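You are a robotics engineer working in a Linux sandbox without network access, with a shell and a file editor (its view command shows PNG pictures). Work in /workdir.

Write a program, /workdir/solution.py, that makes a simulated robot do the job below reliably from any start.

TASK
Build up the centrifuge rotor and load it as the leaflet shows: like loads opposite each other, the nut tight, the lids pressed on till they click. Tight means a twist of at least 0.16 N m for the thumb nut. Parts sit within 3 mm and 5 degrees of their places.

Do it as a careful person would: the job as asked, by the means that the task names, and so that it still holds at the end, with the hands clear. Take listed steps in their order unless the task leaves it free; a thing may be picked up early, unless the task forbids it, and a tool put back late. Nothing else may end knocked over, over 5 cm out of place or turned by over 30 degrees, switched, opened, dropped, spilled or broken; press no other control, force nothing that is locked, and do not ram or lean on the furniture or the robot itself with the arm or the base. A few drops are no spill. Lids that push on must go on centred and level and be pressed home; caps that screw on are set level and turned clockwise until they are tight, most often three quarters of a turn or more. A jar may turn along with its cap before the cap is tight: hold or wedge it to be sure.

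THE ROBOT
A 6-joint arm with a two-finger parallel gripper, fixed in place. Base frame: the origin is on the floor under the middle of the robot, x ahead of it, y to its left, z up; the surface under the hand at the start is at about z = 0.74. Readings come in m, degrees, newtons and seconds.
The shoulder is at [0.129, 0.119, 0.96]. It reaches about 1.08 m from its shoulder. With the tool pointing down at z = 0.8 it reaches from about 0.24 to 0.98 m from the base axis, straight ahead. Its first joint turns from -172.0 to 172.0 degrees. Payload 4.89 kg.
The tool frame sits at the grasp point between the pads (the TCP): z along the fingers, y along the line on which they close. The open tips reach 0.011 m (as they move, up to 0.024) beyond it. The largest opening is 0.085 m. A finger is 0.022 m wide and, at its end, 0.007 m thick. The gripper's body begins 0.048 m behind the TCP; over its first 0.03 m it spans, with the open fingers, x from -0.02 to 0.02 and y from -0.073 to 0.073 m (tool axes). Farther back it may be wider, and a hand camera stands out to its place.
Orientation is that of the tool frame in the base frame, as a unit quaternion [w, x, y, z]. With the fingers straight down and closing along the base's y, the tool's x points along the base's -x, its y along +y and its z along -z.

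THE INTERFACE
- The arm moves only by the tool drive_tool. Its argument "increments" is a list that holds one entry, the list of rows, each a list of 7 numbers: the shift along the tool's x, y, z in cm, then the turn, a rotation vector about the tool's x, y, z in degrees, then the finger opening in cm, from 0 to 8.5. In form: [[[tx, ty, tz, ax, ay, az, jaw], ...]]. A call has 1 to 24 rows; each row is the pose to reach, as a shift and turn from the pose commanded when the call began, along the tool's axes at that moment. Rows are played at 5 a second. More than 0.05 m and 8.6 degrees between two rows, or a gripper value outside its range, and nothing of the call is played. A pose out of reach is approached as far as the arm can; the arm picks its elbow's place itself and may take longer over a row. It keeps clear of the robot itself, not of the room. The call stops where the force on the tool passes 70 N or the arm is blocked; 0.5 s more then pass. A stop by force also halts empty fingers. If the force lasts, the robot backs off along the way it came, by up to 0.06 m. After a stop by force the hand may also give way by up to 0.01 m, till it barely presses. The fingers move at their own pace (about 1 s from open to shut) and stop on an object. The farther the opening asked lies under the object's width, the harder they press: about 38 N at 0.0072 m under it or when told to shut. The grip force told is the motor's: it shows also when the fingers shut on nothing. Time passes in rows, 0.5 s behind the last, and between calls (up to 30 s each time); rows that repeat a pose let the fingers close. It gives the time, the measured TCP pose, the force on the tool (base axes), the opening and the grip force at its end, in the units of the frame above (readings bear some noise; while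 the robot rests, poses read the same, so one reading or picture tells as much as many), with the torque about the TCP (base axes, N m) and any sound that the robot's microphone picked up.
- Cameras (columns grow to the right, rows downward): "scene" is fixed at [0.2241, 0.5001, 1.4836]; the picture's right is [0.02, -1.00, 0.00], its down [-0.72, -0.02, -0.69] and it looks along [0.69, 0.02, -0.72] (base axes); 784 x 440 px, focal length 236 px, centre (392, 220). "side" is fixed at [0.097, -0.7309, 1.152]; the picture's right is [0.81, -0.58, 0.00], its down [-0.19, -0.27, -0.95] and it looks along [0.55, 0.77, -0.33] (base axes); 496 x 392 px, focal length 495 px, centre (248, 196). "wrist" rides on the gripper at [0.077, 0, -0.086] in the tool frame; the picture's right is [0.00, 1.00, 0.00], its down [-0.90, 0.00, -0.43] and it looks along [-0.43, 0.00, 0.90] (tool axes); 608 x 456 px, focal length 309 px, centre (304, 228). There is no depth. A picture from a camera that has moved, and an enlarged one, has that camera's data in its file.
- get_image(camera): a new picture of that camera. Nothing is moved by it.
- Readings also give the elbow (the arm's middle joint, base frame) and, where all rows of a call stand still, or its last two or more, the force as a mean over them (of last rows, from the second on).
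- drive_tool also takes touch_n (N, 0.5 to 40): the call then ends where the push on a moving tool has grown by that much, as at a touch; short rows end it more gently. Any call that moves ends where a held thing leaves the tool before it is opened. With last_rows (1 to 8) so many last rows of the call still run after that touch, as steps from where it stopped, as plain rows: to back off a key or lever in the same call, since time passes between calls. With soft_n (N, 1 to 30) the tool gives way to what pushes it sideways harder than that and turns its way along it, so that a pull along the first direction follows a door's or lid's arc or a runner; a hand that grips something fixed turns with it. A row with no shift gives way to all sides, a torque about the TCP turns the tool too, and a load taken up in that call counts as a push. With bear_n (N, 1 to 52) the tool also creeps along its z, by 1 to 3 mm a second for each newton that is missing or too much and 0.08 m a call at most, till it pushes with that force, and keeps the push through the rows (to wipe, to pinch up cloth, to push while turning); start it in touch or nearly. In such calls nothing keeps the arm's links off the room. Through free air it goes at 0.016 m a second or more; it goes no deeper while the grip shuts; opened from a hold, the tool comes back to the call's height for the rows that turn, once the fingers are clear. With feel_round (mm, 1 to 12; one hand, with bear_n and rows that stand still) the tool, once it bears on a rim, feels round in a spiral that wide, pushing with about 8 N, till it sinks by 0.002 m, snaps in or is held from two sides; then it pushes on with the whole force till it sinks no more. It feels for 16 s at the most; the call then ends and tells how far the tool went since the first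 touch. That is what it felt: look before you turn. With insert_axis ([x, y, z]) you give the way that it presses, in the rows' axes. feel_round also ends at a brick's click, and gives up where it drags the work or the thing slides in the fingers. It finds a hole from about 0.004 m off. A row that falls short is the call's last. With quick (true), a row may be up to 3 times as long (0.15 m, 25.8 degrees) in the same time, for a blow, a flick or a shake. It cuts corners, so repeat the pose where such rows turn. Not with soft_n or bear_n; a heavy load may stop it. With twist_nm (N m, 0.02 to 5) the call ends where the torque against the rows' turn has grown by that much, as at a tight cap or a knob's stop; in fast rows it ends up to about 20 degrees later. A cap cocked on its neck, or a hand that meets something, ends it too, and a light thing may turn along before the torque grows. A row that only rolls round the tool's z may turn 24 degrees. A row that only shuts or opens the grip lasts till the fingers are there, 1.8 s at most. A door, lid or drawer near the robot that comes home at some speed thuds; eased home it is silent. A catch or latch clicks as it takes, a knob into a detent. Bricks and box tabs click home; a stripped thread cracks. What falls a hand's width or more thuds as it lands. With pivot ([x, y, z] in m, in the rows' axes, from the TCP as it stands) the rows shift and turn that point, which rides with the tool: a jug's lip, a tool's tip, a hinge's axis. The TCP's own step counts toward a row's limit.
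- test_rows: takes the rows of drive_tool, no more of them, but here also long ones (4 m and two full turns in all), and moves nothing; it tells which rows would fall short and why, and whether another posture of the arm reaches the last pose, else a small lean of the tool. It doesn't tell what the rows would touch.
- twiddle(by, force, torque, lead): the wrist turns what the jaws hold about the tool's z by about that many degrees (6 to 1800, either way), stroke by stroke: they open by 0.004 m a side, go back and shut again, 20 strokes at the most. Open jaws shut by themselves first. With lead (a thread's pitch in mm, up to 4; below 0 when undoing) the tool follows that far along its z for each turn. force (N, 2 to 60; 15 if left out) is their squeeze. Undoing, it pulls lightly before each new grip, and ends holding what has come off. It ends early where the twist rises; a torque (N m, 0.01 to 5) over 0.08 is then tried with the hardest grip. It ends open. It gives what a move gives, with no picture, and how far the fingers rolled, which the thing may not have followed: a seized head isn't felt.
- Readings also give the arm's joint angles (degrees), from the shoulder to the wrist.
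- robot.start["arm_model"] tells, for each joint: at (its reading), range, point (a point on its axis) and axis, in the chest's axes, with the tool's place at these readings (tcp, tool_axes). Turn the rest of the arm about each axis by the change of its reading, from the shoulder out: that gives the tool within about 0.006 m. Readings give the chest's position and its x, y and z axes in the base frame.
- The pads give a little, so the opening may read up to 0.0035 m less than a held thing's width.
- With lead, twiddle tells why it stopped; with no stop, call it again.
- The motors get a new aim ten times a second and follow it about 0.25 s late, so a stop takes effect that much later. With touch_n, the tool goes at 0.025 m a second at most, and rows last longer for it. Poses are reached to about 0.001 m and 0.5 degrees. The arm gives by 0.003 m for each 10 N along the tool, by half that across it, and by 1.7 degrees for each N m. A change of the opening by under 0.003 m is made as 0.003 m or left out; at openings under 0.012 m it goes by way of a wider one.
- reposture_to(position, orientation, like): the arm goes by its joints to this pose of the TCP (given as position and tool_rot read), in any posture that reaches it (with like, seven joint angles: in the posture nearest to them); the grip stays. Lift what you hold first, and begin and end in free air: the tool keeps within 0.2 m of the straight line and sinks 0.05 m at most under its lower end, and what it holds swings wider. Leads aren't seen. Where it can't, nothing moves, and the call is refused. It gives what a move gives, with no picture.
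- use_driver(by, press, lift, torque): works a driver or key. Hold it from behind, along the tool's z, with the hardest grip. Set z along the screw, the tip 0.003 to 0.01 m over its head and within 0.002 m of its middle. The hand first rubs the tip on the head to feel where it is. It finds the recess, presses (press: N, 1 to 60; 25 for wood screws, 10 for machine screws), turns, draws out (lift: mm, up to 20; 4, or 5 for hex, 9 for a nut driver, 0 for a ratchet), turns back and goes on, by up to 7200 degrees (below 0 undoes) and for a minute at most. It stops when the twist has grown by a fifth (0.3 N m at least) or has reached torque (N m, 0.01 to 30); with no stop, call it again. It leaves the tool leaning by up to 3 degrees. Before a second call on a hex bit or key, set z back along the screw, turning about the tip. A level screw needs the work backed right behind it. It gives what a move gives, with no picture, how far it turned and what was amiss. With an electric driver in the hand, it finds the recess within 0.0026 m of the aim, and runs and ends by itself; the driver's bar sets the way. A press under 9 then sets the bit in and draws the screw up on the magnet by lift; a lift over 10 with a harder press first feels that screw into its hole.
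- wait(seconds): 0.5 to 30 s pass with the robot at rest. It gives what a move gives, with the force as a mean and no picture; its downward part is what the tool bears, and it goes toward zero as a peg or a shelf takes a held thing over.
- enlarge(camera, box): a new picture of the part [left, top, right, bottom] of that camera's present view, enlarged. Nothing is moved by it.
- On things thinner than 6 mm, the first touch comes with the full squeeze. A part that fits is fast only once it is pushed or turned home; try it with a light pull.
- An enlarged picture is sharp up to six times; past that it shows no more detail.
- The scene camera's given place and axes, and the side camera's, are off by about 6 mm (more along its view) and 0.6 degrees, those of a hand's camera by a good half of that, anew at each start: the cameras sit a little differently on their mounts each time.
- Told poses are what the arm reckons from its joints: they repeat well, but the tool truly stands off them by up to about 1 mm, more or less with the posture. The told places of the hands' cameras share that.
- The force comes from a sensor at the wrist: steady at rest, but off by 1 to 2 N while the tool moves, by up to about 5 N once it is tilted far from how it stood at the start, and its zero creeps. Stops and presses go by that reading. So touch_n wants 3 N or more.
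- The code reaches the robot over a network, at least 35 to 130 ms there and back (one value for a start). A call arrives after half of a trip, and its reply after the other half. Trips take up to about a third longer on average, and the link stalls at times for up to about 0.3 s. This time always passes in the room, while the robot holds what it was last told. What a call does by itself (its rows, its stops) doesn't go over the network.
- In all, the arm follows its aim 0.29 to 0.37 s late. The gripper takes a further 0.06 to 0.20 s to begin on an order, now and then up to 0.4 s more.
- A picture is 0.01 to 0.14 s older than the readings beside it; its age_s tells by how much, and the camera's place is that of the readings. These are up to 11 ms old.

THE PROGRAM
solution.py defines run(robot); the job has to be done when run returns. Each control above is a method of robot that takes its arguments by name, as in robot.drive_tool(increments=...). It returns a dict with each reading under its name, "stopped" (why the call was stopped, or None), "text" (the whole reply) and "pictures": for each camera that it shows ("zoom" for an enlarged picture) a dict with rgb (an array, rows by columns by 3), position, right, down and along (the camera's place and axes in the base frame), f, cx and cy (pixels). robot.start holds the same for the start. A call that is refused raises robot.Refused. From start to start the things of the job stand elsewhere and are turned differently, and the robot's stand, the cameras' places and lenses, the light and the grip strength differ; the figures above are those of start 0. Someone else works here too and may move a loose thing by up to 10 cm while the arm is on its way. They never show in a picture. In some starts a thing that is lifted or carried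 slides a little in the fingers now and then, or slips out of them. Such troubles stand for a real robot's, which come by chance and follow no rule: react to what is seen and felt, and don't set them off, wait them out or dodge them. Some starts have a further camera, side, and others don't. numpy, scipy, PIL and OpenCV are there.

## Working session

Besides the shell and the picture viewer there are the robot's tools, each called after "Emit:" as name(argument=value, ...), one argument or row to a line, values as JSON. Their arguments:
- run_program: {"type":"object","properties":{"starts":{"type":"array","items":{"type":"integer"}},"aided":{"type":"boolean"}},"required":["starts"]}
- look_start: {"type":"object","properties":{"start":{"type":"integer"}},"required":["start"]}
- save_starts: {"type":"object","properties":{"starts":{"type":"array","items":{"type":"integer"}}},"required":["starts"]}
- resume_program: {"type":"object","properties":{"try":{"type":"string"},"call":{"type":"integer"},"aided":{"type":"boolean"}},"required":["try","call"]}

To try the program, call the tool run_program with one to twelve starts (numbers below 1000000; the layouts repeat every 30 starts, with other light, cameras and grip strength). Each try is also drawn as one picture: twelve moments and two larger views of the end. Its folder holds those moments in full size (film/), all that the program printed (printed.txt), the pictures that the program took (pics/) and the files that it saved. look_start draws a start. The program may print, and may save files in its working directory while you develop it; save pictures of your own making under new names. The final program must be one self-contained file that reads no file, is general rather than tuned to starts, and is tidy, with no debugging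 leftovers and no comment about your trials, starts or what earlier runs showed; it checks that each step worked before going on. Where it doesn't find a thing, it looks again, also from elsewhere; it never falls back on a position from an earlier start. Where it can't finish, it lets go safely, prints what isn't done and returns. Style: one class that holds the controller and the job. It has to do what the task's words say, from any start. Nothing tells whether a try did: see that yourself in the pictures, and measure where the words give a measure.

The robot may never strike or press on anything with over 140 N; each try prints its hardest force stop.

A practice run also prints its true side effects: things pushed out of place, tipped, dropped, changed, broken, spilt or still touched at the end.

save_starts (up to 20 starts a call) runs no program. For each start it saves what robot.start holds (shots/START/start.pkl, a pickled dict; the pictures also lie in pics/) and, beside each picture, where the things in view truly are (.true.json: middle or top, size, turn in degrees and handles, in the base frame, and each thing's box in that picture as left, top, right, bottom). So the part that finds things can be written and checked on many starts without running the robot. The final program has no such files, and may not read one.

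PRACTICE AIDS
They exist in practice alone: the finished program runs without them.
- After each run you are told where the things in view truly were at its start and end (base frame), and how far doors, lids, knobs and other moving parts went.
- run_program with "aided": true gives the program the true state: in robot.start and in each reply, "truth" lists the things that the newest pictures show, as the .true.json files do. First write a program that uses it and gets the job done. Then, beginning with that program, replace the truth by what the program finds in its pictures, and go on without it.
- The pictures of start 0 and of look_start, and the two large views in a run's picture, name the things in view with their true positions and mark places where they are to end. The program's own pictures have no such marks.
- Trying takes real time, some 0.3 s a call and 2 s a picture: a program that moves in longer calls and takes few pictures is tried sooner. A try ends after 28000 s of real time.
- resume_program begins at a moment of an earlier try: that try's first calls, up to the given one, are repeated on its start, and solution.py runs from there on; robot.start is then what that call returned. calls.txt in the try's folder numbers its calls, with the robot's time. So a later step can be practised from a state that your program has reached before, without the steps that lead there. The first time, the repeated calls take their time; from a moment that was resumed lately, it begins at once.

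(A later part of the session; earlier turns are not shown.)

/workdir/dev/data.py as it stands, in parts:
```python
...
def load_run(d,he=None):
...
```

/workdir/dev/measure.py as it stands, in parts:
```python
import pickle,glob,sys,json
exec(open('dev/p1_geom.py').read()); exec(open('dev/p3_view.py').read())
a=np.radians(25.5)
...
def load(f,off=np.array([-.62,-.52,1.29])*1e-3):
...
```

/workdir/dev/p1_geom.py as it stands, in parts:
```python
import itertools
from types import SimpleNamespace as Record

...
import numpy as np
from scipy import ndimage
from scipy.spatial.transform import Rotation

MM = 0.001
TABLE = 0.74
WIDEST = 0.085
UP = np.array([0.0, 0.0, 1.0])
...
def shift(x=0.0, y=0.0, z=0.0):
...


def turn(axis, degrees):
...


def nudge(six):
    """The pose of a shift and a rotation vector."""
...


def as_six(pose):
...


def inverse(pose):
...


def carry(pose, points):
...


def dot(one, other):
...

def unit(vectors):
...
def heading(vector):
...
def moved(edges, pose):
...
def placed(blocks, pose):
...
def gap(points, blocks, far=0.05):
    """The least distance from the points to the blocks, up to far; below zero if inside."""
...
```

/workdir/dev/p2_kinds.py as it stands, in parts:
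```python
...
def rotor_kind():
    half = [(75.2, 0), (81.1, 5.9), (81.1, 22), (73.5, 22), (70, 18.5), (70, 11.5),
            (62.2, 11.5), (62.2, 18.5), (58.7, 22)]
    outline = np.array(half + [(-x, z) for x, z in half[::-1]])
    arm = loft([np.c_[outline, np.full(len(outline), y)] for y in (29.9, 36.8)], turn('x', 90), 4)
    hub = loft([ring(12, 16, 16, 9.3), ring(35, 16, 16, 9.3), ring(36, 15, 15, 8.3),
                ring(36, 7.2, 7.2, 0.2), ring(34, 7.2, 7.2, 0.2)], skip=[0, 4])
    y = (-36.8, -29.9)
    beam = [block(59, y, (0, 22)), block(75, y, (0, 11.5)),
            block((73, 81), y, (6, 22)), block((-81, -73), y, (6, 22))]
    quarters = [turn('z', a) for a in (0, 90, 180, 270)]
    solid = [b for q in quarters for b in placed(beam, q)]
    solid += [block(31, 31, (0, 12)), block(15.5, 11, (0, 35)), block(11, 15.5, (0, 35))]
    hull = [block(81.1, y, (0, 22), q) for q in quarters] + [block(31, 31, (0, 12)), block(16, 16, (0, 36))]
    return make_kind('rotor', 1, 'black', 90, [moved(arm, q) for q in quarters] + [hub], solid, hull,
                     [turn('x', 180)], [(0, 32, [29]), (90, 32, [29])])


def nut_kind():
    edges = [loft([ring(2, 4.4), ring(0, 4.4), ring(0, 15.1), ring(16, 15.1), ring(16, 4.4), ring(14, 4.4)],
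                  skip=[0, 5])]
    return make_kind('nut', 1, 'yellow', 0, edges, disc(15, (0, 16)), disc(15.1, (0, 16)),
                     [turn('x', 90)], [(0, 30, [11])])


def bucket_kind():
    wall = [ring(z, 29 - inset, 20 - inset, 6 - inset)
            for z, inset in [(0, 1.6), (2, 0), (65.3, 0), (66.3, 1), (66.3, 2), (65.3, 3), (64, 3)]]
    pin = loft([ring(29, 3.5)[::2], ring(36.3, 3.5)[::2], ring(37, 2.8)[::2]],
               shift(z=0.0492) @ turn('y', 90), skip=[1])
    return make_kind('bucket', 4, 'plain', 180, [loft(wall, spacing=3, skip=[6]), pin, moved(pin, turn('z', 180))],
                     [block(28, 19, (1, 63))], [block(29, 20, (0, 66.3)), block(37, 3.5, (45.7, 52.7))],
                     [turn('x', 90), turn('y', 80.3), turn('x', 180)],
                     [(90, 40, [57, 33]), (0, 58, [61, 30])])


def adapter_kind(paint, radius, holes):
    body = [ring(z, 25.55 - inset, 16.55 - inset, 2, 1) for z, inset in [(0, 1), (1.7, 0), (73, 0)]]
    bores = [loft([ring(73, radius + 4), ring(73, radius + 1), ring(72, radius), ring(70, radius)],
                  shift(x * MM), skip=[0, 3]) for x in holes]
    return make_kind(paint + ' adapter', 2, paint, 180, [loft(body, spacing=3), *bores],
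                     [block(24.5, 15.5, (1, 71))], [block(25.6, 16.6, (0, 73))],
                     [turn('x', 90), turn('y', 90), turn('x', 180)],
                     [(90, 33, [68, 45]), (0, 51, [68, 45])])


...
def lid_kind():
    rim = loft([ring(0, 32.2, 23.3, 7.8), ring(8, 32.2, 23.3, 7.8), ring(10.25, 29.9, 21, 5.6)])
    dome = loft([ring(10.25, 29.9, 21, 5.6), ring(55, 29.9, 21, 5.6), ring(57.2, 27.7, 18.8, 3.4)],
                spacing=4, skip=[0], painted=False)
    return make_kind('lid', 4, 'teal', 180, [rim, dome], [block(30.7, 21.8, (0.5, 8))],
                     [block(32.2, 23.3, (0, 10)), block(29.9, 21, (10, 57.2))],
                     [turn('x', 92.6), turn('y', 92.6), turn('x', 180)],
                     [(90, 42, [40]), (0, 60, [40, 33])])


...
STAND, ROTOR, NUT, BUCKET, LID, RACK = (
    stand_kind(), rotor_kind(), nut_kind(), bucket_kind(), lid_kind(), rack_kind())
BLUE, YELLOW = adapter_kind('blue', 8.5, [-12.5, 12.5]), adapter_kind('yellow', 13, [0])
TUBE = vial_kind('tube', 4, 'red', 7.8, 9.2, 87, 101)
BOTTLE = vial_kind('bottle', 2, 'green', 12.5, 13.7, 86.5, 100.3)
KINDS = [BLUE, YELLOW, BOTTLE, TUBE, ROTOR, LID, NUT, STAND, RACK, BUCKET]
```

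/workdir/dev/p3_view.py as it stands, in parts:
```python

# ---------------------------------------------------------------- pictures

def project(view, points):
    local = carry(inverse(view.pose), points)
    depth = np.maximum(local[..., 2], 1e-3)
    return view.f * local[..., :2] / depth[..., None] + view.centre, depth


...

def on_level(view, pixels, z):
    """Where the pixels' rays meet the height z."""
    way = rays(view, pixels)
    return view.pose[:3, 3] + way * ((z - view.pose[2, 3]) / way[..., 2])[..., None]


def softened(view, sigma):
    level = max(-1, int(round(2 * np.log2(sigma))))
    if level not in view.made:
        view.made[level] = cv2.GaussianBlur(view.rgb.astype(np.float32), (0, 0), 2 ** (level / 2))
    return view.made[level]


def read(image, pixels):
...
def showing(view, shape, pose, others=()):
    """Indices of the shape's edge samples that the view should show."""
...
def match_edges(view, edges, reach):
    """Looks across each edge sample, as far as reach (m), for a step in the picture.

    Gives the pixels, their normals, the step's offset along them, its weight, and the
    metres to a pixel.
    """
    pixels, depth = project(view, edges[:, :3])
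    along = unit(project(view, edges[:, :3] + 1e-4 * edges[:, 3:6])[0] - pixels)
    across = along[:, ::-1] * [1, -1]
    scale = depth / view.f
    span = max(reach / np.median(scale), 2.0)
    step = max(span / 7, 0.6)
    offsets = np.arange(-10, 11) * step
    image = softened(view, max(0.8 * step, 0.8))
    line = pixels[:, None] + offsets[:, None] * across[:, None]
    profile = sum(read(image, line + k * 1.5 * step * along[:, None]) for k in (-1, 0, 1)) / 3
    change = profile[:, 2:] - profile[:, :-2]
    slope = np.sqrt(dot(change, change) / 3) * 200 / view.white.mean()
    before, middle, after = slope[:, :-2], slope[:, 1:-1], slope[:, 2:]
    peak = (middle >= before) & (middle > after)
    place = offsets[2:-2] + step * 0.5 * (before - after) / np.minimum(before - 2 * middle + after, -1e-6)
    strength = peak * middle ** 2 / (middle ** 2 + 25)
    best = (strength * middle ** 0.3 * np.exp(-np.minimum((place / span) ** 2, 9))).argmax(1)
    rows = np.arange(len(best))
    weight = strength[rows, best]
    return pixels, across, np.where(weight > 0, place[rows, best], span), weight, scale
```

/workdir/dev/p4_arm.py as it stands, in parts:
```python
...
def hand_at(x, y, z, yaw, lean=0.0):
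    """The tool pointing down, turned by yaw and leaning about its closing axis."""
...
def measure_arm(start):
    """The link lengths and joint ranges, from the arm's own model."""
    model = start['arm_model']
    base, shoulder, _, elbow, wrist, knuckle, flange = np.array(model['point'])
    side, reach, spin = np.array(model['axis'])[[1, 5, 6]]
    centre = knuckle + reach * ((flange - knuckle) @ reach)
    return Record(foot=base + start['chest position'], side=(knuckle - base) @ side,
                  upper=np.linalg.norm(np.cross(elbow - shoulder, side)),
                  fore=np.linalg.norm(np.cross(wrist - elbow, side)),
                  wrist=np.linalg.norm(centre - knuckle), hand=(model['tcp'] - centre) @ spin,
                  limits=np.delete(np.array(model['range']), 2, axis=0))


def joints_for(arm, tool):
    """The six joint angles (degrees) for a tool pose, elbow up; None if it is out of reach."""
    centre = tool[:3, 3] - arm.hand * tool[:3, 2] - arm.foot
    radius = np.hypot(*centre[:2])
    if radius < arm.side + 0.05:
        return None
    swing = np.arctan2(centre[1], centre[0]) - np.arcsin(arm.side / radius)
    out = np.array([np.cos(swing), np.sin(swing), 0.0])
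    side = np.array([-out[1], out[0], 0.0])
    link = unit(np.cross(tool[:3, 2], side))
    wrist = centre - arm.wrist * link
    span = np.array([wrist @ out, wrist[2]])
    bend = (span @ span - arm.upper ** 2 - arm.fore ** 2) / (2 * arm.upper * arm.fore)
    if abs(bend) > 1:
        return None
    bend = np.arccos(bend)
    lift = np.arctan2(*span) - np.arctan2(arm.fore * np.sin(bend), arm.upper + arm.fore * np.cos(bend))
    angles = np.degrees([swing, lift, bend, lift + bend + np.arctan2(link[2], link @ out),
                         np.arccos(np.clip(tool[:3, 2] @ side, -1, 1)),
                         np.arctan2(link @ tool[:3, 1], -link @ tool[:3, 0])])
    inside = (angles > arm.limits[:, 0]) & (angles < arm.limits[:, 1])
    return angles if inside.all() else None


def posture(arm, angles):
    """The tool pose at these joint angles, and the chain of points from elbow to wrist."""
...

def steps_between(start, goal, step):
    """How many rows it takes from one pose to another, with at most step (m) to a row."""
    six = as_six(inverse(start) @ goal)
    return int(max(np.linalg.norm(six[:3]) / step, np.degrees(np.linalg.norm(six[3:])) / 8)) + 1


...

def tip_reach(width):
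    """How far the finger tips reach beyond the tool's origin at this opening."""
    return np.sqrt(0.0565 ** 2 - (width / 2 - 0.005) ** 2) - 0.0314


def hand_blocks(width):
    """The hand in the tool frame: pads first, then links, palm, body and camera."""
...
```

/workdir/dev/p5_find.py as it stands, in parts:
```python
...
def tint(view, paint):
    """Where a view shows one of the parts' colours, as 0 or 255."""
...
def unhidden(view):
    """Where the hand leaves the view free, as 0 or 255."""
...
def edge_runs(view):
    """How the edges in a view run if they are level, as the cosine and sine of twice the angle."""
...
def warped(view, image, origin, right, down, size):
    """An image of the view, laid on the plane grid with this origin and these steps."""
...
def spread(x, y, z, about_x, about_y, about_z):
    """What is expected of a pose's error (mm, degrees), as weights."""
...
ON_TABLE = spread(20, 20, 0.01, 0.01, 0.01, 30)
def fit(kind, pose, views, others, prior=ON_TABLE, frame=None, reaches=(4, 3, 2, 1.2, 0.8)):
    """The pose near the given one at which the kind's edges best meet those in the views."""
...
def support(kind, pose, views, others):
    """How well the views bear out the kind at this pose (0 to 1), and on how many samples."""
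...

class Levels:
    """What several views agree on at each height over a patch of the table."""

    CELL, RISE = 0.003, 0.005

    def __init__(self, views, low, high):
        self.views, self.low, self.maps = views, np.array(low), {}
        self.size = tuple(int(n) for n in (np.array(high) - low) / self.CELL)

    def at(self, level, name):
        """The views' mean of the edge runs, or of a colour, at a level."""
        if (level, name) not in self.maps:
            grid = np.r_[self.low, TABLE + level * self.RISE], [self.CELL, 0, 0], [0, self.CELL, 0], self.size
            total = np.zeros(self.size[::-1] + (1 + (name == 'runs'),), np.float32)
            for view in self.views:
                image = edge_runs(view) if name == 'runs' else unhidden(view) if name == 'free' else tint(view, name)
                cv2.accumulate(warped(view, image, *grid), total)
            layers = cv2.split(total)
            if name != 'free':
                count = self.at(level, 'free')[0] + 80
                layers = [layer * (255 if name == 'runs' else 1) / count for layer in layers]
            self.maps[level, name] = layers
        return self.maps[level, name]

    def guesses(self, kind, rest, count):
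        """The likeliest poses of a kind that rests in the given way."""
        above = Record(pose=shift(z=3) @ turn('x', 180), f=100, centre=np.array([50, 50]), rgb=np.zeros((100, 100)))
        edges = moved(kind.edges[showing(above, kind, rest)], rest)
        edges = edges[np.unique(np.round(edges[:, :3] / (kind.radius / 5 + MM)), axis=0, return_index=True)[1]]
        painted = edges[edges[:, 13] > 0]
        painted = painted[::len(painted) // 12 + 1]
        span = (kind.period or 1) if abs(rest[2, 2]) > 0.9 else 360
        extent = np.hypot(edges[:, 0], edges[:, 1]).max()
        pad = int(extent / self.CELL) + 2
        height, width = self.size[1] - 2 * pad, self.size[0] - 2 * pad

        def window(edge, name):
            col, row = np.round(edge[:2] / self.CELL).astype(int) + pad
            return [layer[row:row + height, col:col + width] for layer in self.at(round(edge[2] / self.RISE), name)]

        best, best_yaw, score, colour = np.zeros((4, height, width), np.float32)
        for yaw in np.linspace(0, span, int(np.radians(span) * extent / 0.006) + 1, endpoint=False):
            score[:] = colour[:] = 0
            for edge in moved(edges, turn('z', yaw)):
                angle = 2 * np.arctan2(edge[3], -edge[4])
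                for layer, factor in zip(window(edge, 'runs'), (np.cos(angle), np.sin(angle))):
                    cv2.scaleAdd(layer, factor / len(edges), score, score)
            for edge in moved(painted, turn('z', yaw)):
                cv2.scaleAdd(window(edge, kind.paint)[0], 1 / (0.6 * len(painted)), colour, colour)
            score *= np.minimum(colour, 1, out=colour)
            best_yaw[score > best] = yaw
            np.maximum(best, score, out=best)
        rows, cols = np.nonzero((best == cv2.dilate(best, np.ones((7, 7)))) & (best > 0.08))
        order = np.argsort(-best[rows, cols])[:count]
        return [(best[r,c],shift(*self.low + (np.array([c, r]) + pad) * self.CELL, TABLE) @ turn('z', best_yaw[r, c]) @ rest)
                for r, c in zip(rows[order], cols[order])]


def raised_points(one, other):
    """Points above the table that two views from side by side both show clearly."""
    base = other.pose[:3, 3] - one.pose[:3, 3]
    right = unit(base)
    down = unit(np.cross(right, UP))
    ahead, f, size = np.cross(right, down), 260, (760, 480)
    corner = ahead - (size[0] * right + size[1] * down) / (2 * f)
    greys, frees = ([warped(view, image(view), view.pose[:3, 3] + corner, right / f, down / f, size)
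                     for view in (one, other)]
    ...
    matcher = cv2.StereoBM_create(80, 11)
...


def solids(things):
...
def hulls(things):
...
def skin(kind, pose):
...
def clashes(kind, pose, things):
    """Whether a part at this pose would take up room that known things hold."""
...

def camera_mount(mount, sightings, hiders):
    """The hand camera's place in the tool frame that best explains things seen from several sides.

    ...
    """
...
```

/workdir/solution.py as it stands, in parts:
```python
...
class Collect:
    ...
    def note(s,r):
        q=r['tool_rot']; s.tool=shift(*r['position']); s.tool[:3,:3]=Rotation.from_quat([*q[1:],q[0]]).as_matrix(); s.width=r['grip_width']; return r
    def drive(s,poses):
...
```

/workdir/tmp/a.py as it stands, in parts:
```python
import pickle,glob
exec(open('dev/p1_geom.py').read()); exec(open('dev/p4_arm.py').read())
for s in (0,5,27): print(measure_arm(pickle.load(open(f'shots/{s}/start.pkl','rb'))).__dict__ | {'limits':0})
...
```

```bash
cd /workdir; python - <<'E'
s=open('dev/p5_find.py').read()
s=s[:s.index('def camera_mount')]+'''def camera_mount(mount, views, marks, things):
    """The hand camera's place in the tool frame on which the views agree about the marks' tops.

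    Gives the mount and the typical disagreement that is left (m).
    """
    tops = np.array([carry(mark.pose, [0, 0, mark.kind.height]) for mark in marks])
    sightings = []
    for view, (k, mark) in itertools.product(views, enumerate(marks)):
        others = solids(thing for thing in things if thing is not mark)
        if len(showing(view, mark.kind, mark.pose, view.hand + others)) > 0.8 * len(showing(view, mark.kind, mark.pose)) > 30:
            pose = fit(mark.kind, mark.pose, [view], others, spread(10, 10, 4, 0.3, 0.3, 3), reaches=(8, 6, 4, 3, 2, 1.2))
            if support(mark.kind, pose, [view], others)[0] > 0.4:
                top = carry(inverse(view.pose), carry(pose, [0, 0, mark.kind.height]))
                sightings.append((inverse(view.tool), k, top[:2] / top[2]))
    if len(sightings) < 12:
        return mount, np.inf
    backs, index, seen = (np.array(column) for column in zip(*sightings))

    def misses(x):
        points = np.c_[tops[:, :2] + x[6:].reshape(-1, 2) * MM, tops[:, 2], np.ones(len(tops))][index]
        local = np.einsum('nij,nj->ni', inverse(mount @ nudge(x[:6] * MM)) @ backs, points)
        return np.r_[((local[:, :2] / local[:, 2:3] - seen) / 0.001).ravel(), x[:6] / 10]

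    best = optimize.least_squares(misses, np.zeros(6 + 2 * len(marks)), loss='soft_l1')
    print(len(sightings),np.sqrt(np.diag(np.linalg.inv(best.jac.T@best.jac)))[:6].round(2))
    return mount @ nudge(best.x[:6] * MM), np.median(np.abs(best.fun)) * 0.001
'''
open('dev/p5_find.py','w').write(s)
s=open('dev/p1_geom.py').read()
s=s.replace("from scipy import ndimage\n","from scipy import ndimage, optimize\n")
open('dev/p1_geom.py','w').write(s)
E
cat > tmp/t3.py <<'E'
exec(open('dev/data.py').read())
K={k.name:k for k in KINDS}
for s in sys.argv[1:]:
    V,told,things=load_run('runs/011_start'+s); S=[v for v in V if v.tag=='survey']
    known=[Record(kind=K[n],pose=p) for n,p in pickle.load(open(f'tmp/known{s}.pkl','rb'))]
    marks=[th for th in known if th.kind.name[:3] in 'blu yel nut bot tub']; M=told
    for it in range(2):
        t=time.time(); M,e=camera_mount(M,V,marks,known); print(s,(M[:3,3]*1e3).round(2),(as_six(inverse(told)@M)[3:]*1e3).round(2),round(e*1e3,2),round(time.time()-t,1))
        for v in V: v.pose=v.tool@M
        out=''
        for th in known:
            o=solids(x for x in known if x is not th); th.pose=fit(th.kind,th.pose,S,o); c=carry(th.pose,[0,0,th.kind.height/2]); e=min(things,key=lambda th:np.hypot(*(c[:2]-th['centre'][:2]))); d=1e3*(c[:2]-e['centre'][:2])
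            out+=' %s %.2f'%(th.kind.name[:3],support(th.kind,th.pose,S,o)[0])+(' [%.1f %.1f]'%tuple(d) if np.hypot(*d)<10 else '')
    print(out)
    pickle.dump((M,[(th.kind.name,th.pose) for th in known]),open(f'tmp/cal{s}.pkl','wb'))
E
(OMP_NUM_THREADS=1 python tmp/t3.py 0 2 6 > tmp/a.txt 2>&1 &  OMP_NUM_THREADS=1 python tmp/t3.py 11 13 27 > tmp/b.txt 2>&1; wait); cat tmp/a.txt tmp/b.txt
```

```text
73 [0.34 0.27 0.19 0.7  0.88 0.47]
0 [ 78.52  -2.21 -89.29] [ 2.39 -2.18  0.25] 0.34 5.3
75 [0.36 0.26 0.17 0.67 0.91 0.47]
0 [ 78.5   -2.13 -89.31] [ 2.54 -2.34 -0.04] 0.31 2.1
 blu 0.72 [0.8 0.0] blu 0.71 [0.4 0.1] yel 0.69 [0.3 0.2] yel 0.69 [1.0 -0.8] bot 0.71 [-0.0 -0.0] bot 0.69 [0.3 -0.5] tub 0.71 [0.1 -0.8] tub 0.69 [0.2 -0.5] tub 0.70 [0.2 -0.6] tub 0.68 [0.1 -0.7] rot 0.65 [0.3 -0.3] lid 0.66 lid 0.65 lid 0.61 lid 0.65 nut 0.85 sta 0.59 [0.3 0.3] rac 0.82 buc 0.61 [0.4 -0.0] buc 0.57 [0.3 0.1] buc 0.54 [0.4 -0.2] buc 0.52 [0.5 -0.1]
87 [0.17 0.17 0.12 0.47 0.44 0.33]
2 [ 77.94   1.04 -86.18] [-5.27 -1.89  1.41] 0.55 3.0
83 [0.18 0.18 0.12 0.48 0.46 0.34]
2 [ 77.93   1.12 -86.16] [-5.19 -2.09  1.51] 0.58 2.1
 blu 0.67 [-0.6 0.4] blu 0.65 [-1.8 -0.4] yel 0.62 [-1.3 -0.2] yel 0.63 [-1.0 -0.3] bot 0.68 [-1.0 0.5] bot 0.64 [-1.8 -0.0] tub 0.66 [-1.4 -0.1] tub 0.66 [-1.3 -0.0] tub 0.65 [-1.5 -0.3] tub 0.67 [-1.4 0.0] rot 0.59 [-0.2 -0.7] lid 0.58 lid 0.44 lid 0.55 lid 0.51 nut 0.77 sta 0.54 [-0.9 -0.4] rac 0.72 buc 0.54 [-0.8 -0.4] buc 0.56 [-0.7 -0.9] buc 0.55 [-0.9 -0.9] buc 0.50 [-0.6 -1.2]
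66 [0.49 0.33 0.23 0.95 1.24 0.55]
6 [ 74.93   1.03 -79.04] [3.97 3.03 1.37] 0.55 4.1
77 [0.34 0.19 0.13 0.51 0.9  0.42]
6 [ 74.16   1.65 -78.4 ] [5.86 2.42 0.75] 0.28 2.9
 blu 0.71 [-0.7 -0.8] blu 0.68 [-0.6 -0.8] yel 0.67 [-0.3 -0.9] yel 0.66 [0.4 -0.8] bot 0.60 [-0.1 -1.1] bot 0.72 [0.4 -1.2] tub 0.70 [-0.3 -0.5] tub 0.69 [0.2 -1.4] tub 0.68 [-0.3 -1.1] tub 0.72 [0.2 -0.9] rot 0.60 [-0.3 -1.3] lid 0.50 lid 0.52 lid 0.29 lid 0.41 nut 0.81 sta 0.60 [0.1 -1.0] rac 0.75 buc 0.45 [1.0 -1.7] buc 0.22 buc 0.40 [2.0 -1.5] buc 0.31
80 [0.19 0.23 0.15 0.61 0.42 0.33]
11 [ 75.26  -1.86 -87.91] [ 0.58  0.54 -3.75] 0.26 5.1
86 [0.18 0.21 0.13 0.55 0.4  0.32]
11 [ 75.29  -2.01 -88.05] [ 0.79  1.02 -3.82] 0.26 2.7
 blu 0.70 [-0.2 -0.2] blu 0.69 [0.4 0.1] yel 0.67 [0.5 -0.3] yel 0.66 [0.0 -0.5] bot 0.69 [-0.0 0.1] bot 0.61 [0.3 0.1] tub 0.72 [-0.4 0.7] tub 0.73 [0.2 0.1] tub 0.72 [0.0 0.4] tub 0.72 [-0.1 0.4] rot 0.59 [0.0 -0.5] lid 0.62 lid 0.53 lid 0.56 lid 0.26 nut 0.79 sta 0.53 [0.6 -0.1] rac 0.77 buc 0.51 [-0.0 0.5] buc 0.46 [0.6 0.8] buc 0.55 [0.0 -0.2] buc 0.50 [0.2 0.3]
85 [0.25 0.28 0.17 0.75 0.55 0.37]
13 [ 80.83  -1.27 -85.69] [-1.7  -0.9  -2.59] 0.57 3.5
88 [0.19 0.22 0.12 0.56 0.38 0.3 ]
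13 [ 80.98  -1.05 -85.32] [-2.05 -1.61 -2.93] 0.48 2.2
 blu 0.62 [-0.8 1.0] blu 0.66 [-1.1 0.5] yel 0.63 [-0.2 1.0] yel 0.57 [-0.6 0.6] bot 0.66 [-0.7 0.5] bot 0.67 [-0.0 0.1] tub 0.68 [-0.4 0.3] tub 0.69 [-0.4 0.3] tub 0.69 [-0.6 0.5] tub 0.70 [-0.4 0.6] rot 0.60 [-0.1 0.3] lid 0.65 lid 0.58 lid 0.57 lid 0.27 nut 0.81 sta 0.56 [-0.1 0.7] rac 0.69 buc 0.63 [-0.2 1.3] buc 0.51 [0.5 0.9] buc 0.53 [0.7 1.0] buc 0.48 [0.6 0.9]
57 [0.37 0.3  0.17 0.8  0.95 0.52]
27 [ 74.83   0.84 -84.05] [-1.8  -3.24 -3.51] 0.28 3.2
57 [0.36 0.28 0.18 0.74 0.97 0.5 ]
27 [ 74.87   0.56 -83.95] [-2.04 -2.39 -3.34] 0.22 1.9
 blu 0.74 [0.2 -0.7] blu 0.74 [-0.7 -0.6] yel 0.69 [-0.3 -0.4] yel 0.68 [-0.2 -0.7] bot 0.69 [0.2 -1.1] bot 0.69 [0.4 -1.1] tub 0.71 [0.3 -0.3] tub 0.70 [0.0 -0.5] tub 0.68 [-0.3 -0.9] tub 0.68 [0.0 -0.7] rot 0.36 [4.9 4.0] lid 0.64 lid 0.67 lid 0.60 lid 0.62 nut 0.83 sta 0.58 [0.4 -0.8] rac 0.72 buc 0.57 [0.4 -1.2] buc 0.51 [-0.0 -0.8] buc 0.58 [0.3 -1.1] buc 0.54 [-0.1 -0.8]
```

```bash
cd /workdir; cat > tmp/t4.py <<'E'
exec(open('dev/data.py').read())
K={k.name:k for k in KINDS}
for s in sys.argv[1:]:
    M,kn=pickle.load(open(f'tmp/cal{s}.pkl','rb')); V,told,things=load_run('runs/011_start'+s,M)
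    known=[Record(kind=K[n],pose=p) for n,p in kn]
    marks=[th for th in known if th.kind.name[:3] in 'blu yel nut bot tub']
    tops = np.array([carry(mark.pose, [0, 0, mark.kind.height]) for mark in marks]); sg=[]
    for (iv,view), (k, mark) in itertools.product(enumerate(V), enumerate(marks)):
        others = solids(thing for thing in known if thing is not mark)
        if len(showing(view, mark.kind, mark.pose, view.hand + others)) > 0.8 * len(showing(view, mark.kind, mark.pose)) > 30:
            pose = fit(mark.kind, mark.pose, [view], others, spread(10, 10, 4, 0.3, 0.3, 3), reaches=(3, 2, 1.2,1))
            if support(mark.kind, pose, [view], others)[0] > 0.4:
                top = carry(inverse(view.pose), carry(pose, [0, 0, mark.kind.height])); sg.append((inverse(view.tool), k, top[:2] / top[2],iv))
    backs,index,seen,iv=(np.array(c) for c in zip(*sg))
    for mode in ('base','f,k1','f,k1,cx,cy','views'):
        def misses(x,full=False):
            pts=np.c_[tops[:, :2] + x[10:10+2*len(marks)].reshape(-1, 2) * MM, tops[:, 2], np.ones(len(tops))][index]
            off=x[10+2*len(marks):].reshape(-1,3)
            if mode=='views': pts[:,:3]+=off[iv]*MM
            local = np.einsum('nij,nj->ni', inverse(M @ nudge(x[:6] * MM)) @ backs, pts); u=local[:, :2] / local[:, 2:3]
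            if 'f' in mode: u=u*(1+x[6]*MM+x[7]*MM*(u*u).sum(1,keepdims=True))
            if 'cx' in mode: u=u+x[8:10]*MM
            return np.r_[((u-seen)/.001).ravel(),x[:10]/20,off.ravel()/.5]
        b=optimize.least_squares(misses,np.zeros(10+2*len(marks)+3*len(V)*(mode=='views')),loss='soft_l1')
        print(s,mode,b.x[:10].round(1),np.median(abs(b.fun[:2*len(seen)])).round(2))
        if mode=='views': print(b.x[10+2*len(marks):].reshape(-1,3).T.round(1))
E
(OMP_NUM_THREADS=1 python tmp/t4.py 0 2 > tmp/a.txt 2>&1 &  OMP_NUM_THREADS=1 python tmp/t4.py 6 13  > tmp/b.txt 2>&1; wait); cat tmp/a.txt tmp/b.txt
```

```text
0 base [-0.  -0.1  0.  -0.2 -0.   0.   0.   0.   0.  -0. ] 0.31
0 f,k1 [ 0.2  0.  -0.3  0.1 -0.6 -0.2  0.2  1.7 -0.  -0. ] 0.31
0 f,k1,cx,cy [ 0.1  0.2 -0.3 -0.8 -0.4 -0.1  0.1  1.  -0.2  1.4] 0.27
0 views [ 0.4 -0.1  0.1 -0.2 -1.  -0.1 -0.   0.  -0.   0. ] 0.14
[[-0.1 -0.   0.2 -0.3  0.3  0.1 -0.1  0.  -0.2  0.2 -0.1  0.  -0.1  0.1
  -0.  -0.  -0.   0.   0.   0.  -0.  -0.   0.1 -0.  -0.2  0.2  0. ]
 [-0.  -0.1  0.5  0.1 -0.3  0.1 -0.2 -0.1  0.1 -0.1  0.1 -0.   0.  -0.
  -0.  -0.  -0.   0.   0.1 -0.  -0.   0.   0.1  0.  -0.1  0.  -0. ]
 [-0.  -0.   0.1  0.1 -0.2  0.1 -0.1  0.1  0.2 -0.1 -0.1  0.  -0.1  0.1
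  -0.  -0.   0.   0.  -0.   0.  -0.3  0.   0.1 -0.  -0.1  0.1 -0. ]]
2 base [ 0.   0.1  0.1  0.2 -0.1  0.1 -0.  -0.   0.  -0. ] 0.55
2 f,k1 [ 0.1  0.1 -0.5  0.4 -0.4 -0.1  0.7  1.3 -0.  -0. ] 0.57
2 f,k1,cx,cy [-0.1  0.2 -0.5  0.3 -0.6  0.   0.7  1.3 -0.9  0.1] 0.58
2 views [ 0.1  0.   0.   0.3 -0.1 -0.4 -0.  -0.   0.   0. ] 0.18
[[ 0.  -0.   0.1 -0.1 -0.2 -0.   0.3 -0.6  0.2 -0.5 -0.1 -0.3 -0.  -0.
   0.  -0.   0.   0.   0.3  0.   0.1  0.   0.1 -0.   0.   0.2  0.3]
 [ 0.   0.   0.  -0.  -0.1  0.4  0.1  0.  -0.2  0.3 -0.1  0.1 -0.   0.
  -0.   0.   0.  -0.  -0.1 -0.  -0.1  0.  -0.4  0.   0.1  0.4 -0.4]
 [ 0.  -0.   0.1 -0.  -0.  -0.   0.2 -0.1 -0.1  0.3  0.  -0.1 -0.   0.
  -0.  -0.   0.   0.   0.  -0.  -0.2 -0.  -0.   0.   0.2 -0.1  0.2]]
6 base [ 0.1  0.   0.1  0.1 -0.2 -0.   0.   0.  -0.  -0. ] 0.31
6 f,k1 [ 0.1  0.  -0.   0.1 -0.3 -0.   0.3  0.2  0.  -0. ] 0.31
6 f,k1,cx,cy [ 0.3 -0.1  0.4  0.6  0.3 -0.2 -0.4 -0.7  1.4 -0.9] 0.32
6 views [ 0.1 -0.1  0.2 -0.2 -0.4  0.1 -0.  -0.   0.  -0. ] 0.13
[[-0.  -0.  -0.  -0.1  0.1 -0.1  0.1  0.2 -0.1  0.   0.1 -0.   0.   0.
   0.  -0.   0.  -0.  -0.1  0.  -0.2 -0.   0.2 -0.  -0.2 -0.   0.4]
 [ 0.1  0.1 -0.1 -0.  -0.3  0.  -0.1 -0.2  0.  -0.1  0.1  0.1  0.   0.
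  -0.   0.  -0.  -0.   0.1  0.   0.   0.   0.3 -0.  -0.3 -0.  -0. ]
 [-0.  -0.   0.2 -0.  -0.   0.  -0.  -0.3  0.1 -0.   0.   0.  -0.  -0.
  -0.  -0.  -0.  -0.   0.1  0.  -0.2  0.   0.2 -0.  -0.1  0.1 -0. ]]
13 base [-0.  -0.   0.1  0.   0.  -0.   0.   0.  -0.   0. ] 0.43
13 f,k1 [-0.  -0.1  0.1 -0.2  0.   0.   0.4 -0.4 -0.  -0. ] 0.44
13 f,k1,cx,cy [ 0.1  0.4 -0.4 -0.9 -0.1 -0.3  1.4 -0.3  0.1  2.4] 0.43
13 views [-0.2  0.2  0.   0.5  0.5 -0.1  0.  -0.  -0.  -0. ] 0.15
[[-0.2 -0.1  0.   0.   0.2  0.2 -0.1 -0.1  0.1  0.1 -0.1 -0.2  0.   0.1
   0.1  0.   0.  -0.  -0.1  0.  -0.2  0.   0.   0.   0.1  0.1  0.1]
 [ 0.2  0.2  0.  -0.  -0.2  0.2 -0.2 -0.2 -0.3  0.3 -0.2  0.  -0.2  0.2
   0.2  0.3 -0.   0.  -0.1  0.   0.1  0.  -0.1  0.  -0.  -0.1 -0.1]
 [-0.4 -0.2 -0.3 -0.2 -0.  -0.2  0.1  0.2 -0.1  0.   0.4  0.3  0.1  0.1
   0.1  0.1  0.   0.   0.2 -0.  -0.5  0.   0.   0.   0.1  0.1  0.1]]
```

```bash
cd /workdir; python - <<'E'
import re
# ---- views
s=open('dev/p3_view.py').read()
s=s.replace('''def project(view, points):''','''def camera_pose(picture):
    pose = shift(*picture['position'])
    pose[:3, :3] = Rotation.from_matrix(np.c_[picture['right'], picture['down'], picture['along']]).as_matrix()
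    return pose


def project(view, points):''')
s=s[:s.index('def on_level')]+s[s.index('def softened'):]
s=s.replace("cv2.GaussianBlur(view.rgb.astype(np.float32), (0, 0), 2 ** (level / 2))","cv2.GaussianBlur(view.rgb * np.uint16(64), (0, 0), 2 ** (level / 2))")
s=s.replace("for k in (-1, 0, 1)) / 3\n","for k in (-1, 0, 1)) / (3 * 64)\n")
open('dev/p3_view.py','w').write(s)
# ---- arm
s=open('dev/p4_arm.py').read()
s=s.replace('''    angles = np.degrees([swing, lift, bend, lift + bend + np.arctan2(link[2], link @ out),
                         np.arccos(np.clip(tool[:3, 2] @ side, -1, 1)),
                         np.arctan2(link @ tool[:3, 1], -link @ tool[:3, 0])])
    inside = (angles > arm.limits[:, 0]) & (angles < arm.limits[:, 1])
    return angles if inside.all() else None
''','''    return np.degrees([swing, lift, bend, lift + bend + np.arctan2(link[2], link @ out),
                       np.arccos(np.clip(tool[:3, 2] @ side, -1, 1)),
                       np.arctan2(link @ tool[:3, 1], -link @ tool[:3, 0])])
''')
s=s[:s.index('def steps_between')]+'''def rows_between(start, goal, step=0.045):
    """How many rows it takes from one pose to another, with at most step (m) and 8 degrees to a row."""
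    six = as_six(inverse(start) @ goal)
    return max(np.linalg.norm(six[:3]) / step, np.degrees(np.linalg.norm(six[3:])) / 8)


def line(start, goal, step=0.045):
    six, count = as_six(inverse(start) @ goal), int(rows_between(start, goal, step)) + 1
    return [start @ nudge(six * k / count) for k in range(1, count + 1)]


def arc(arm, start, goal):
    """The poses of the way on which all joints turn evenly."""
    ends = joints_for(arm, start), joints_for(arm, goal)
    way = [posture(arm, angles)[0] for angles in np.linspace(*ends, 9)]
    count = 8 * max(map(rows_between, way, way[1:]))
    return [posture(arm, angles)[0] for angles in np.linspace(*ends, int(count) + 2)[1:]]


def lean_of(tool):
    return np.degrees(np.arccos(np.clip(-tool[2, 2], -1, 1)))


'''+s[s.index('def tip_reach'):]
s+='''

@functools.lru_cache(None)
def hand_points(millimetres):
    """Points all over the hand at this opening."""
    points = []
    for pose, half in hand_blocks(millimetres * MM):
        spacing = 0.007 if half.min() < 0.005 else 0.016
        grid = np.array(list(itertools.product(*[np.linspace(-1, 1, int(2 * h / spacing) + 2) for h in half])))
        points.append(carry(pose, grid[np.abs(grid).max(1) == 1] * half))
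    return np.vstack(points)


@functools.lru_cache(None)
def holds_for(name):
    """The ways to hold a kind of part: the tool's pose in the part's frame, widths and a cost."""
    kind, holds = next(kind for kind in KINDS if kind.name == name), []
    for rank, (closing, width, heights) in enumerate(kind.grips):
        for (order, height), lean, bite in itertools.product(enumerate(heights), range(-165, 181, 15), (8, 4, 0)):
            tool = (hand_at(0, 0, height * MM, closing - 90, lean) @ shift(z=bite * MM - tip_reach(width * MM)))
            openings = [opening for opening in (round(width) + extra for extra in (18, 11, 7))
                        if gap(carry(tool, hand_points(opening)), kind.hull) > 1.0 * MM
                        and gap(carry(tool @ shift(z=-0.02), hand_points(opening)), kind.hull) > 1.0 * MM]
            if openings:
                holds.append(Record(tool=tool, width=round(width), openings=openings,
                                    cost=1.5 * rank + 0.5 * order + (8 - bite) / 4))
    return holds
'''
open('dev/p4_arm.py','w').write(s)
s=open('dev/p1_geom.py').read()
s=s.replace("import itertools\n","import functools\nimport itertools\n")
open('dev/p1_geom.py','w').write(s)
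# ---- find
s=open('dev/p5_find.py').read()
a,b=s.index('class Levels'),s.index('def raised_points')
s=s[:a]+'''CELL, RISE = 0.003, 0.005


def level_map(patch, level, name):
    """The mean of the views' edge runs, or of a colour, at a level over a patch of the table."""
    if (level, name) not in patch.maps:
        grid = np.r_[patch.low, TABLE + level * RISE], [CELL, 0, 0], [0, CELL, 0], patch.size
        total = np.zeros(patch.size[::-1] + (1 + (name == 'runs'),), np.float32)
        for view in patch.views:
            image = edge_runs(view) if name == 'runs' else unhidden(view) if name == 'free' else tint(view, name)
            cv2.accumulate(warped(view, image, *grid), total)
        layers = cv2.split(total)
        if name != 'free':
            count = level_map(patch, level, 'free')[0] + 80
            layers = [layer * (255 if name == 'runs' else 1) / count for layer in layers]
        patch.maps[level, name] = layers
    return patch.maps[level, name]


def guesses(patch, kind, rest):
    """Scores and poses, the likeliest first, for a kind that rests on the patch in the given way."""
    above = Record(pose=shift(z=3) @ turn('x', 180), f=100, centre=np.array([50, 50]), rgb=np.zeros((100, 100)))
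    edges = moved(kind.edges[showing(above, kind, rest)], rest)
    edges = edges[np.unique(np.round(edges[:, :3] / (kind.radius / 5 + MM)), axis=0, return_index=True)[1]]
    painted = edges[edges[:, 13] > 0]
    painted = painted[::len(painted) // 12 + 1]
    span = (kind.period or 1) if abs(rest[2, 2]) > 0.9 else 360
    extent = np.hypot(edges[:, 0], edges[:, 1]).max()
    pad = int(extent / CELL) + 2
    height, width = patch.size[1] - 2 * pad, patch.size[0] - 2 * pad

    def window(edge, name):
        col, row = np.round(edge[:2] / CELL).astype(int) + pad
        return [layer[row:row + height, col:col + width] for layer in level_map(patch, round(edge[2] / RISE), name)]

    best, best_yaw, score, colour = np.zeros((4, height, width), np.float32)
    for yaw in np.linspace(0, span, int(np.radians(span) * extent / 0.006) + 1, endpoint=False):
        score[:] = colour[:] = 0
        for edge in moved(edges, turn('z', yaw)):
            angle = 2 * np.arctan2(edge[3], -edge[4])
            for layer, factor in zip(window(edge, 'runs'), (np.cos(angle), np.sin(angle))):
                cv2.scaleAdd(layer, factor / len(edges), score, score)
        for edge in moved(painted, turn('z', yaw)):
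            cv2.scaleAdd(window(edge, kind.paint)[0], 1 / (0.6 * len(painted)), colour, colour)
        score *= np.minimum(colour, 1, out=colour)
        best_yaw[score > best] = yaw
        np.maximum(best, score, out=best)
    peaks = np.argwhere((best == cv2.dilate(best, np.ones((7, 7)))) & (best > 0.1))
    for row, col in sorted(peaks.tolist(), key=lambda peak: -best[tuple(peak)])[:60]:
        x, y = patch.low + (np.array([col, row]) + pad) * CELL
        yield best[row, col], shift(x, y, TABLE) @ turn('z', best_yaw[row, col]) @ rest


'''+s[b:]
s=s.replace("    print(len(sightings),np.sqrt(np.diag(np.linalg.inv(best.jac.T@best.jac)))[:6].round(2))\n","")
open('dev/p5_find.py','w').write(s)
s=open('dev/p2_kinds.py').read()
s=s.replace("[(0, 32, [29]), (90, 32, [29])]","[(0, 32, [27])]").replace("[(0, 30, [11])]","[(0, 30, [12])]")
s=s.replace("[(90, 40, [57, 33]), (0, 58, [61, 30])]","[(90, 40, [61, 35]), (0, 58, [62, 30])]")
s=s.replace("[(90, 33, [68, 45]), (0, 51, [68, 45])]","[(90, 33, [72, 45]), (0, 51, [72, 45])]")
s=s.replace("[(90, 42, [40]), (0, 60, [40, 33])]","[(90, 42, [38]), (0, 60, [38, 30])]")
open('dev/p2_kinds.py','w').write(s)
E
cat > dev/p6_job.py <<'E'


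# ---------------------------------------------------------------- the job

CRUISE = TABLE + 0.145                     # nothing of the hand or its load travels lower
SIGHT = turn('y', -11)[:3, 2]              # the middle of what the fingers leave free in the picture
ROOM_LOW, ROOM_CELL, ROOM_SIZE = np.array([-0.2, -1.1, TABLE]), 0.01, (160, 220, 60)
AS_LYING = spread(5, 5, 0.7, 1, 1, 10)
AS_HELD = spread(2, 0.5, 2, 0.6, 3, 0.6)
AS_FITTED = spread(2, 2, 0.4, 0.5, 0.5, 2)


class RotorJob:
    """Builds up and loads the rotor. A step that goes wrong raises RuntimeError and is tried anew."""

    def __init__(self, robot):
        self.robot = robot
        self.arm = measure_arm(robot.start)
        self.held, self.things = None, []
        self.note(robot.start)
        self.aim, self.jaw = self.tool, WIDEST
        self.first = robot.start['pictures']['wrist']
        self.mount = self.told_mount = inverse(self.tool) @ camera_pose(self.first)
        self.cast = np.ones(3)
        self.room = np.ones(ROOM_SIZE)
        self.ground = None

    # ------------------------------------------------------------ moving

    def note(self, reply):
        w, x, y, z = reply['tool_rot']
        self.tool = shift(*reply['position'])
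        self.tool[:3, :3] = Rotation.from_quat([x, y, z, w]).as_matrix()
        self.width, self.reply = reply['grip_width'], reply
        return reply

    def rows(self, poses):
        sixes = [as_six(inverse(self.aim) @ pose) for pose in poses]
        return [[np.r_[100 * six[:3], np.degrees(six[3:]), 100 * self.jaw].tolist() for six in sixes]]

    def drive(self, poses, **stops):
        """Plays the poses; tells whether one of the stops that were asked for ended the move."""
        for first in range(0, len(poses), 21):
            chunk = poses[first:first + 21]
            reply = self.note(self.robot.drive_tool(increments=self.rows(chunk), **stops))
            astray = rows_between(self.tool, chunk[-1], 0.016) > 0.25
            self.aim = self.tool if reply['stopped'] or astray else chunk[-1]
            if self.held and self.width < self.held.width - 4 * MM:
                self.forget(self.held)
                self.held = None
                raise RuntimeError('the part slipped out of the fingers')
            if reply['stopped'] and stops:
                return True
            if reply['stopped'] or any(key.startswith('out of reach') for key in reply):
                raise RuntimeError('the arm did not get there')
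        return False

    def close_in(self, goal, touch, step=0.004):
        """Moves the tool from where it truly stands to the goal, but stops at a touch."""
        goal = goal @ inverse(self.tool) @ self.aim
        step = max(step, rows_between(self.aim, goal, 1e-3) * 1e-3 / 20)
        return self.drive(line(self.aim, goal, step), touch_n=touch)

    def set_jaw(self, opening):
        self.jaw = min(opening, WIDEST)
        self.drive([self.aim] * 2)

    def outline(self):
        """Points on the hand and on what it holds, in the tool frame."""
        points = hand_points(round(self.width / MM))
        return np.vstack([points, skin(self.held.kind, self.held.grip)]) if self.held else points

    def raised(self, tool, outline):
        return shift(z=max(0, CRUISE - carry(tool, outline)[:, 2].min())) @ tool

    def free_room(self, points):
        """How far the nearest of the points is from whatever stands about that is no part."""
        return ndimage.map_coordinates(self.room, ((points - ROOM_LOW) / ROOM_CELL).T, order=1, mode='nearest').min()

    def headroom(self, tool, outline):
        """The room left around hand and forearm at this pose; None where the arm can't take it."""
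        angles = joints_for(self.arm, tool)
        if angles is None or (np.abs(angles - self.arm.limits.mean(1)) > np.ptp(self.arm.limits, axis=1) / 2).any():
            return None
        chain = posture(self.arm, angles)[1]
        links = np.vstack([np.linspace(a, b, n) for a, b, n in zip(chain, chain[1:], (9, 4, 3))])
        return min(self.free_room(carry(tool, outline)), self.free_room(links) - 0.06,
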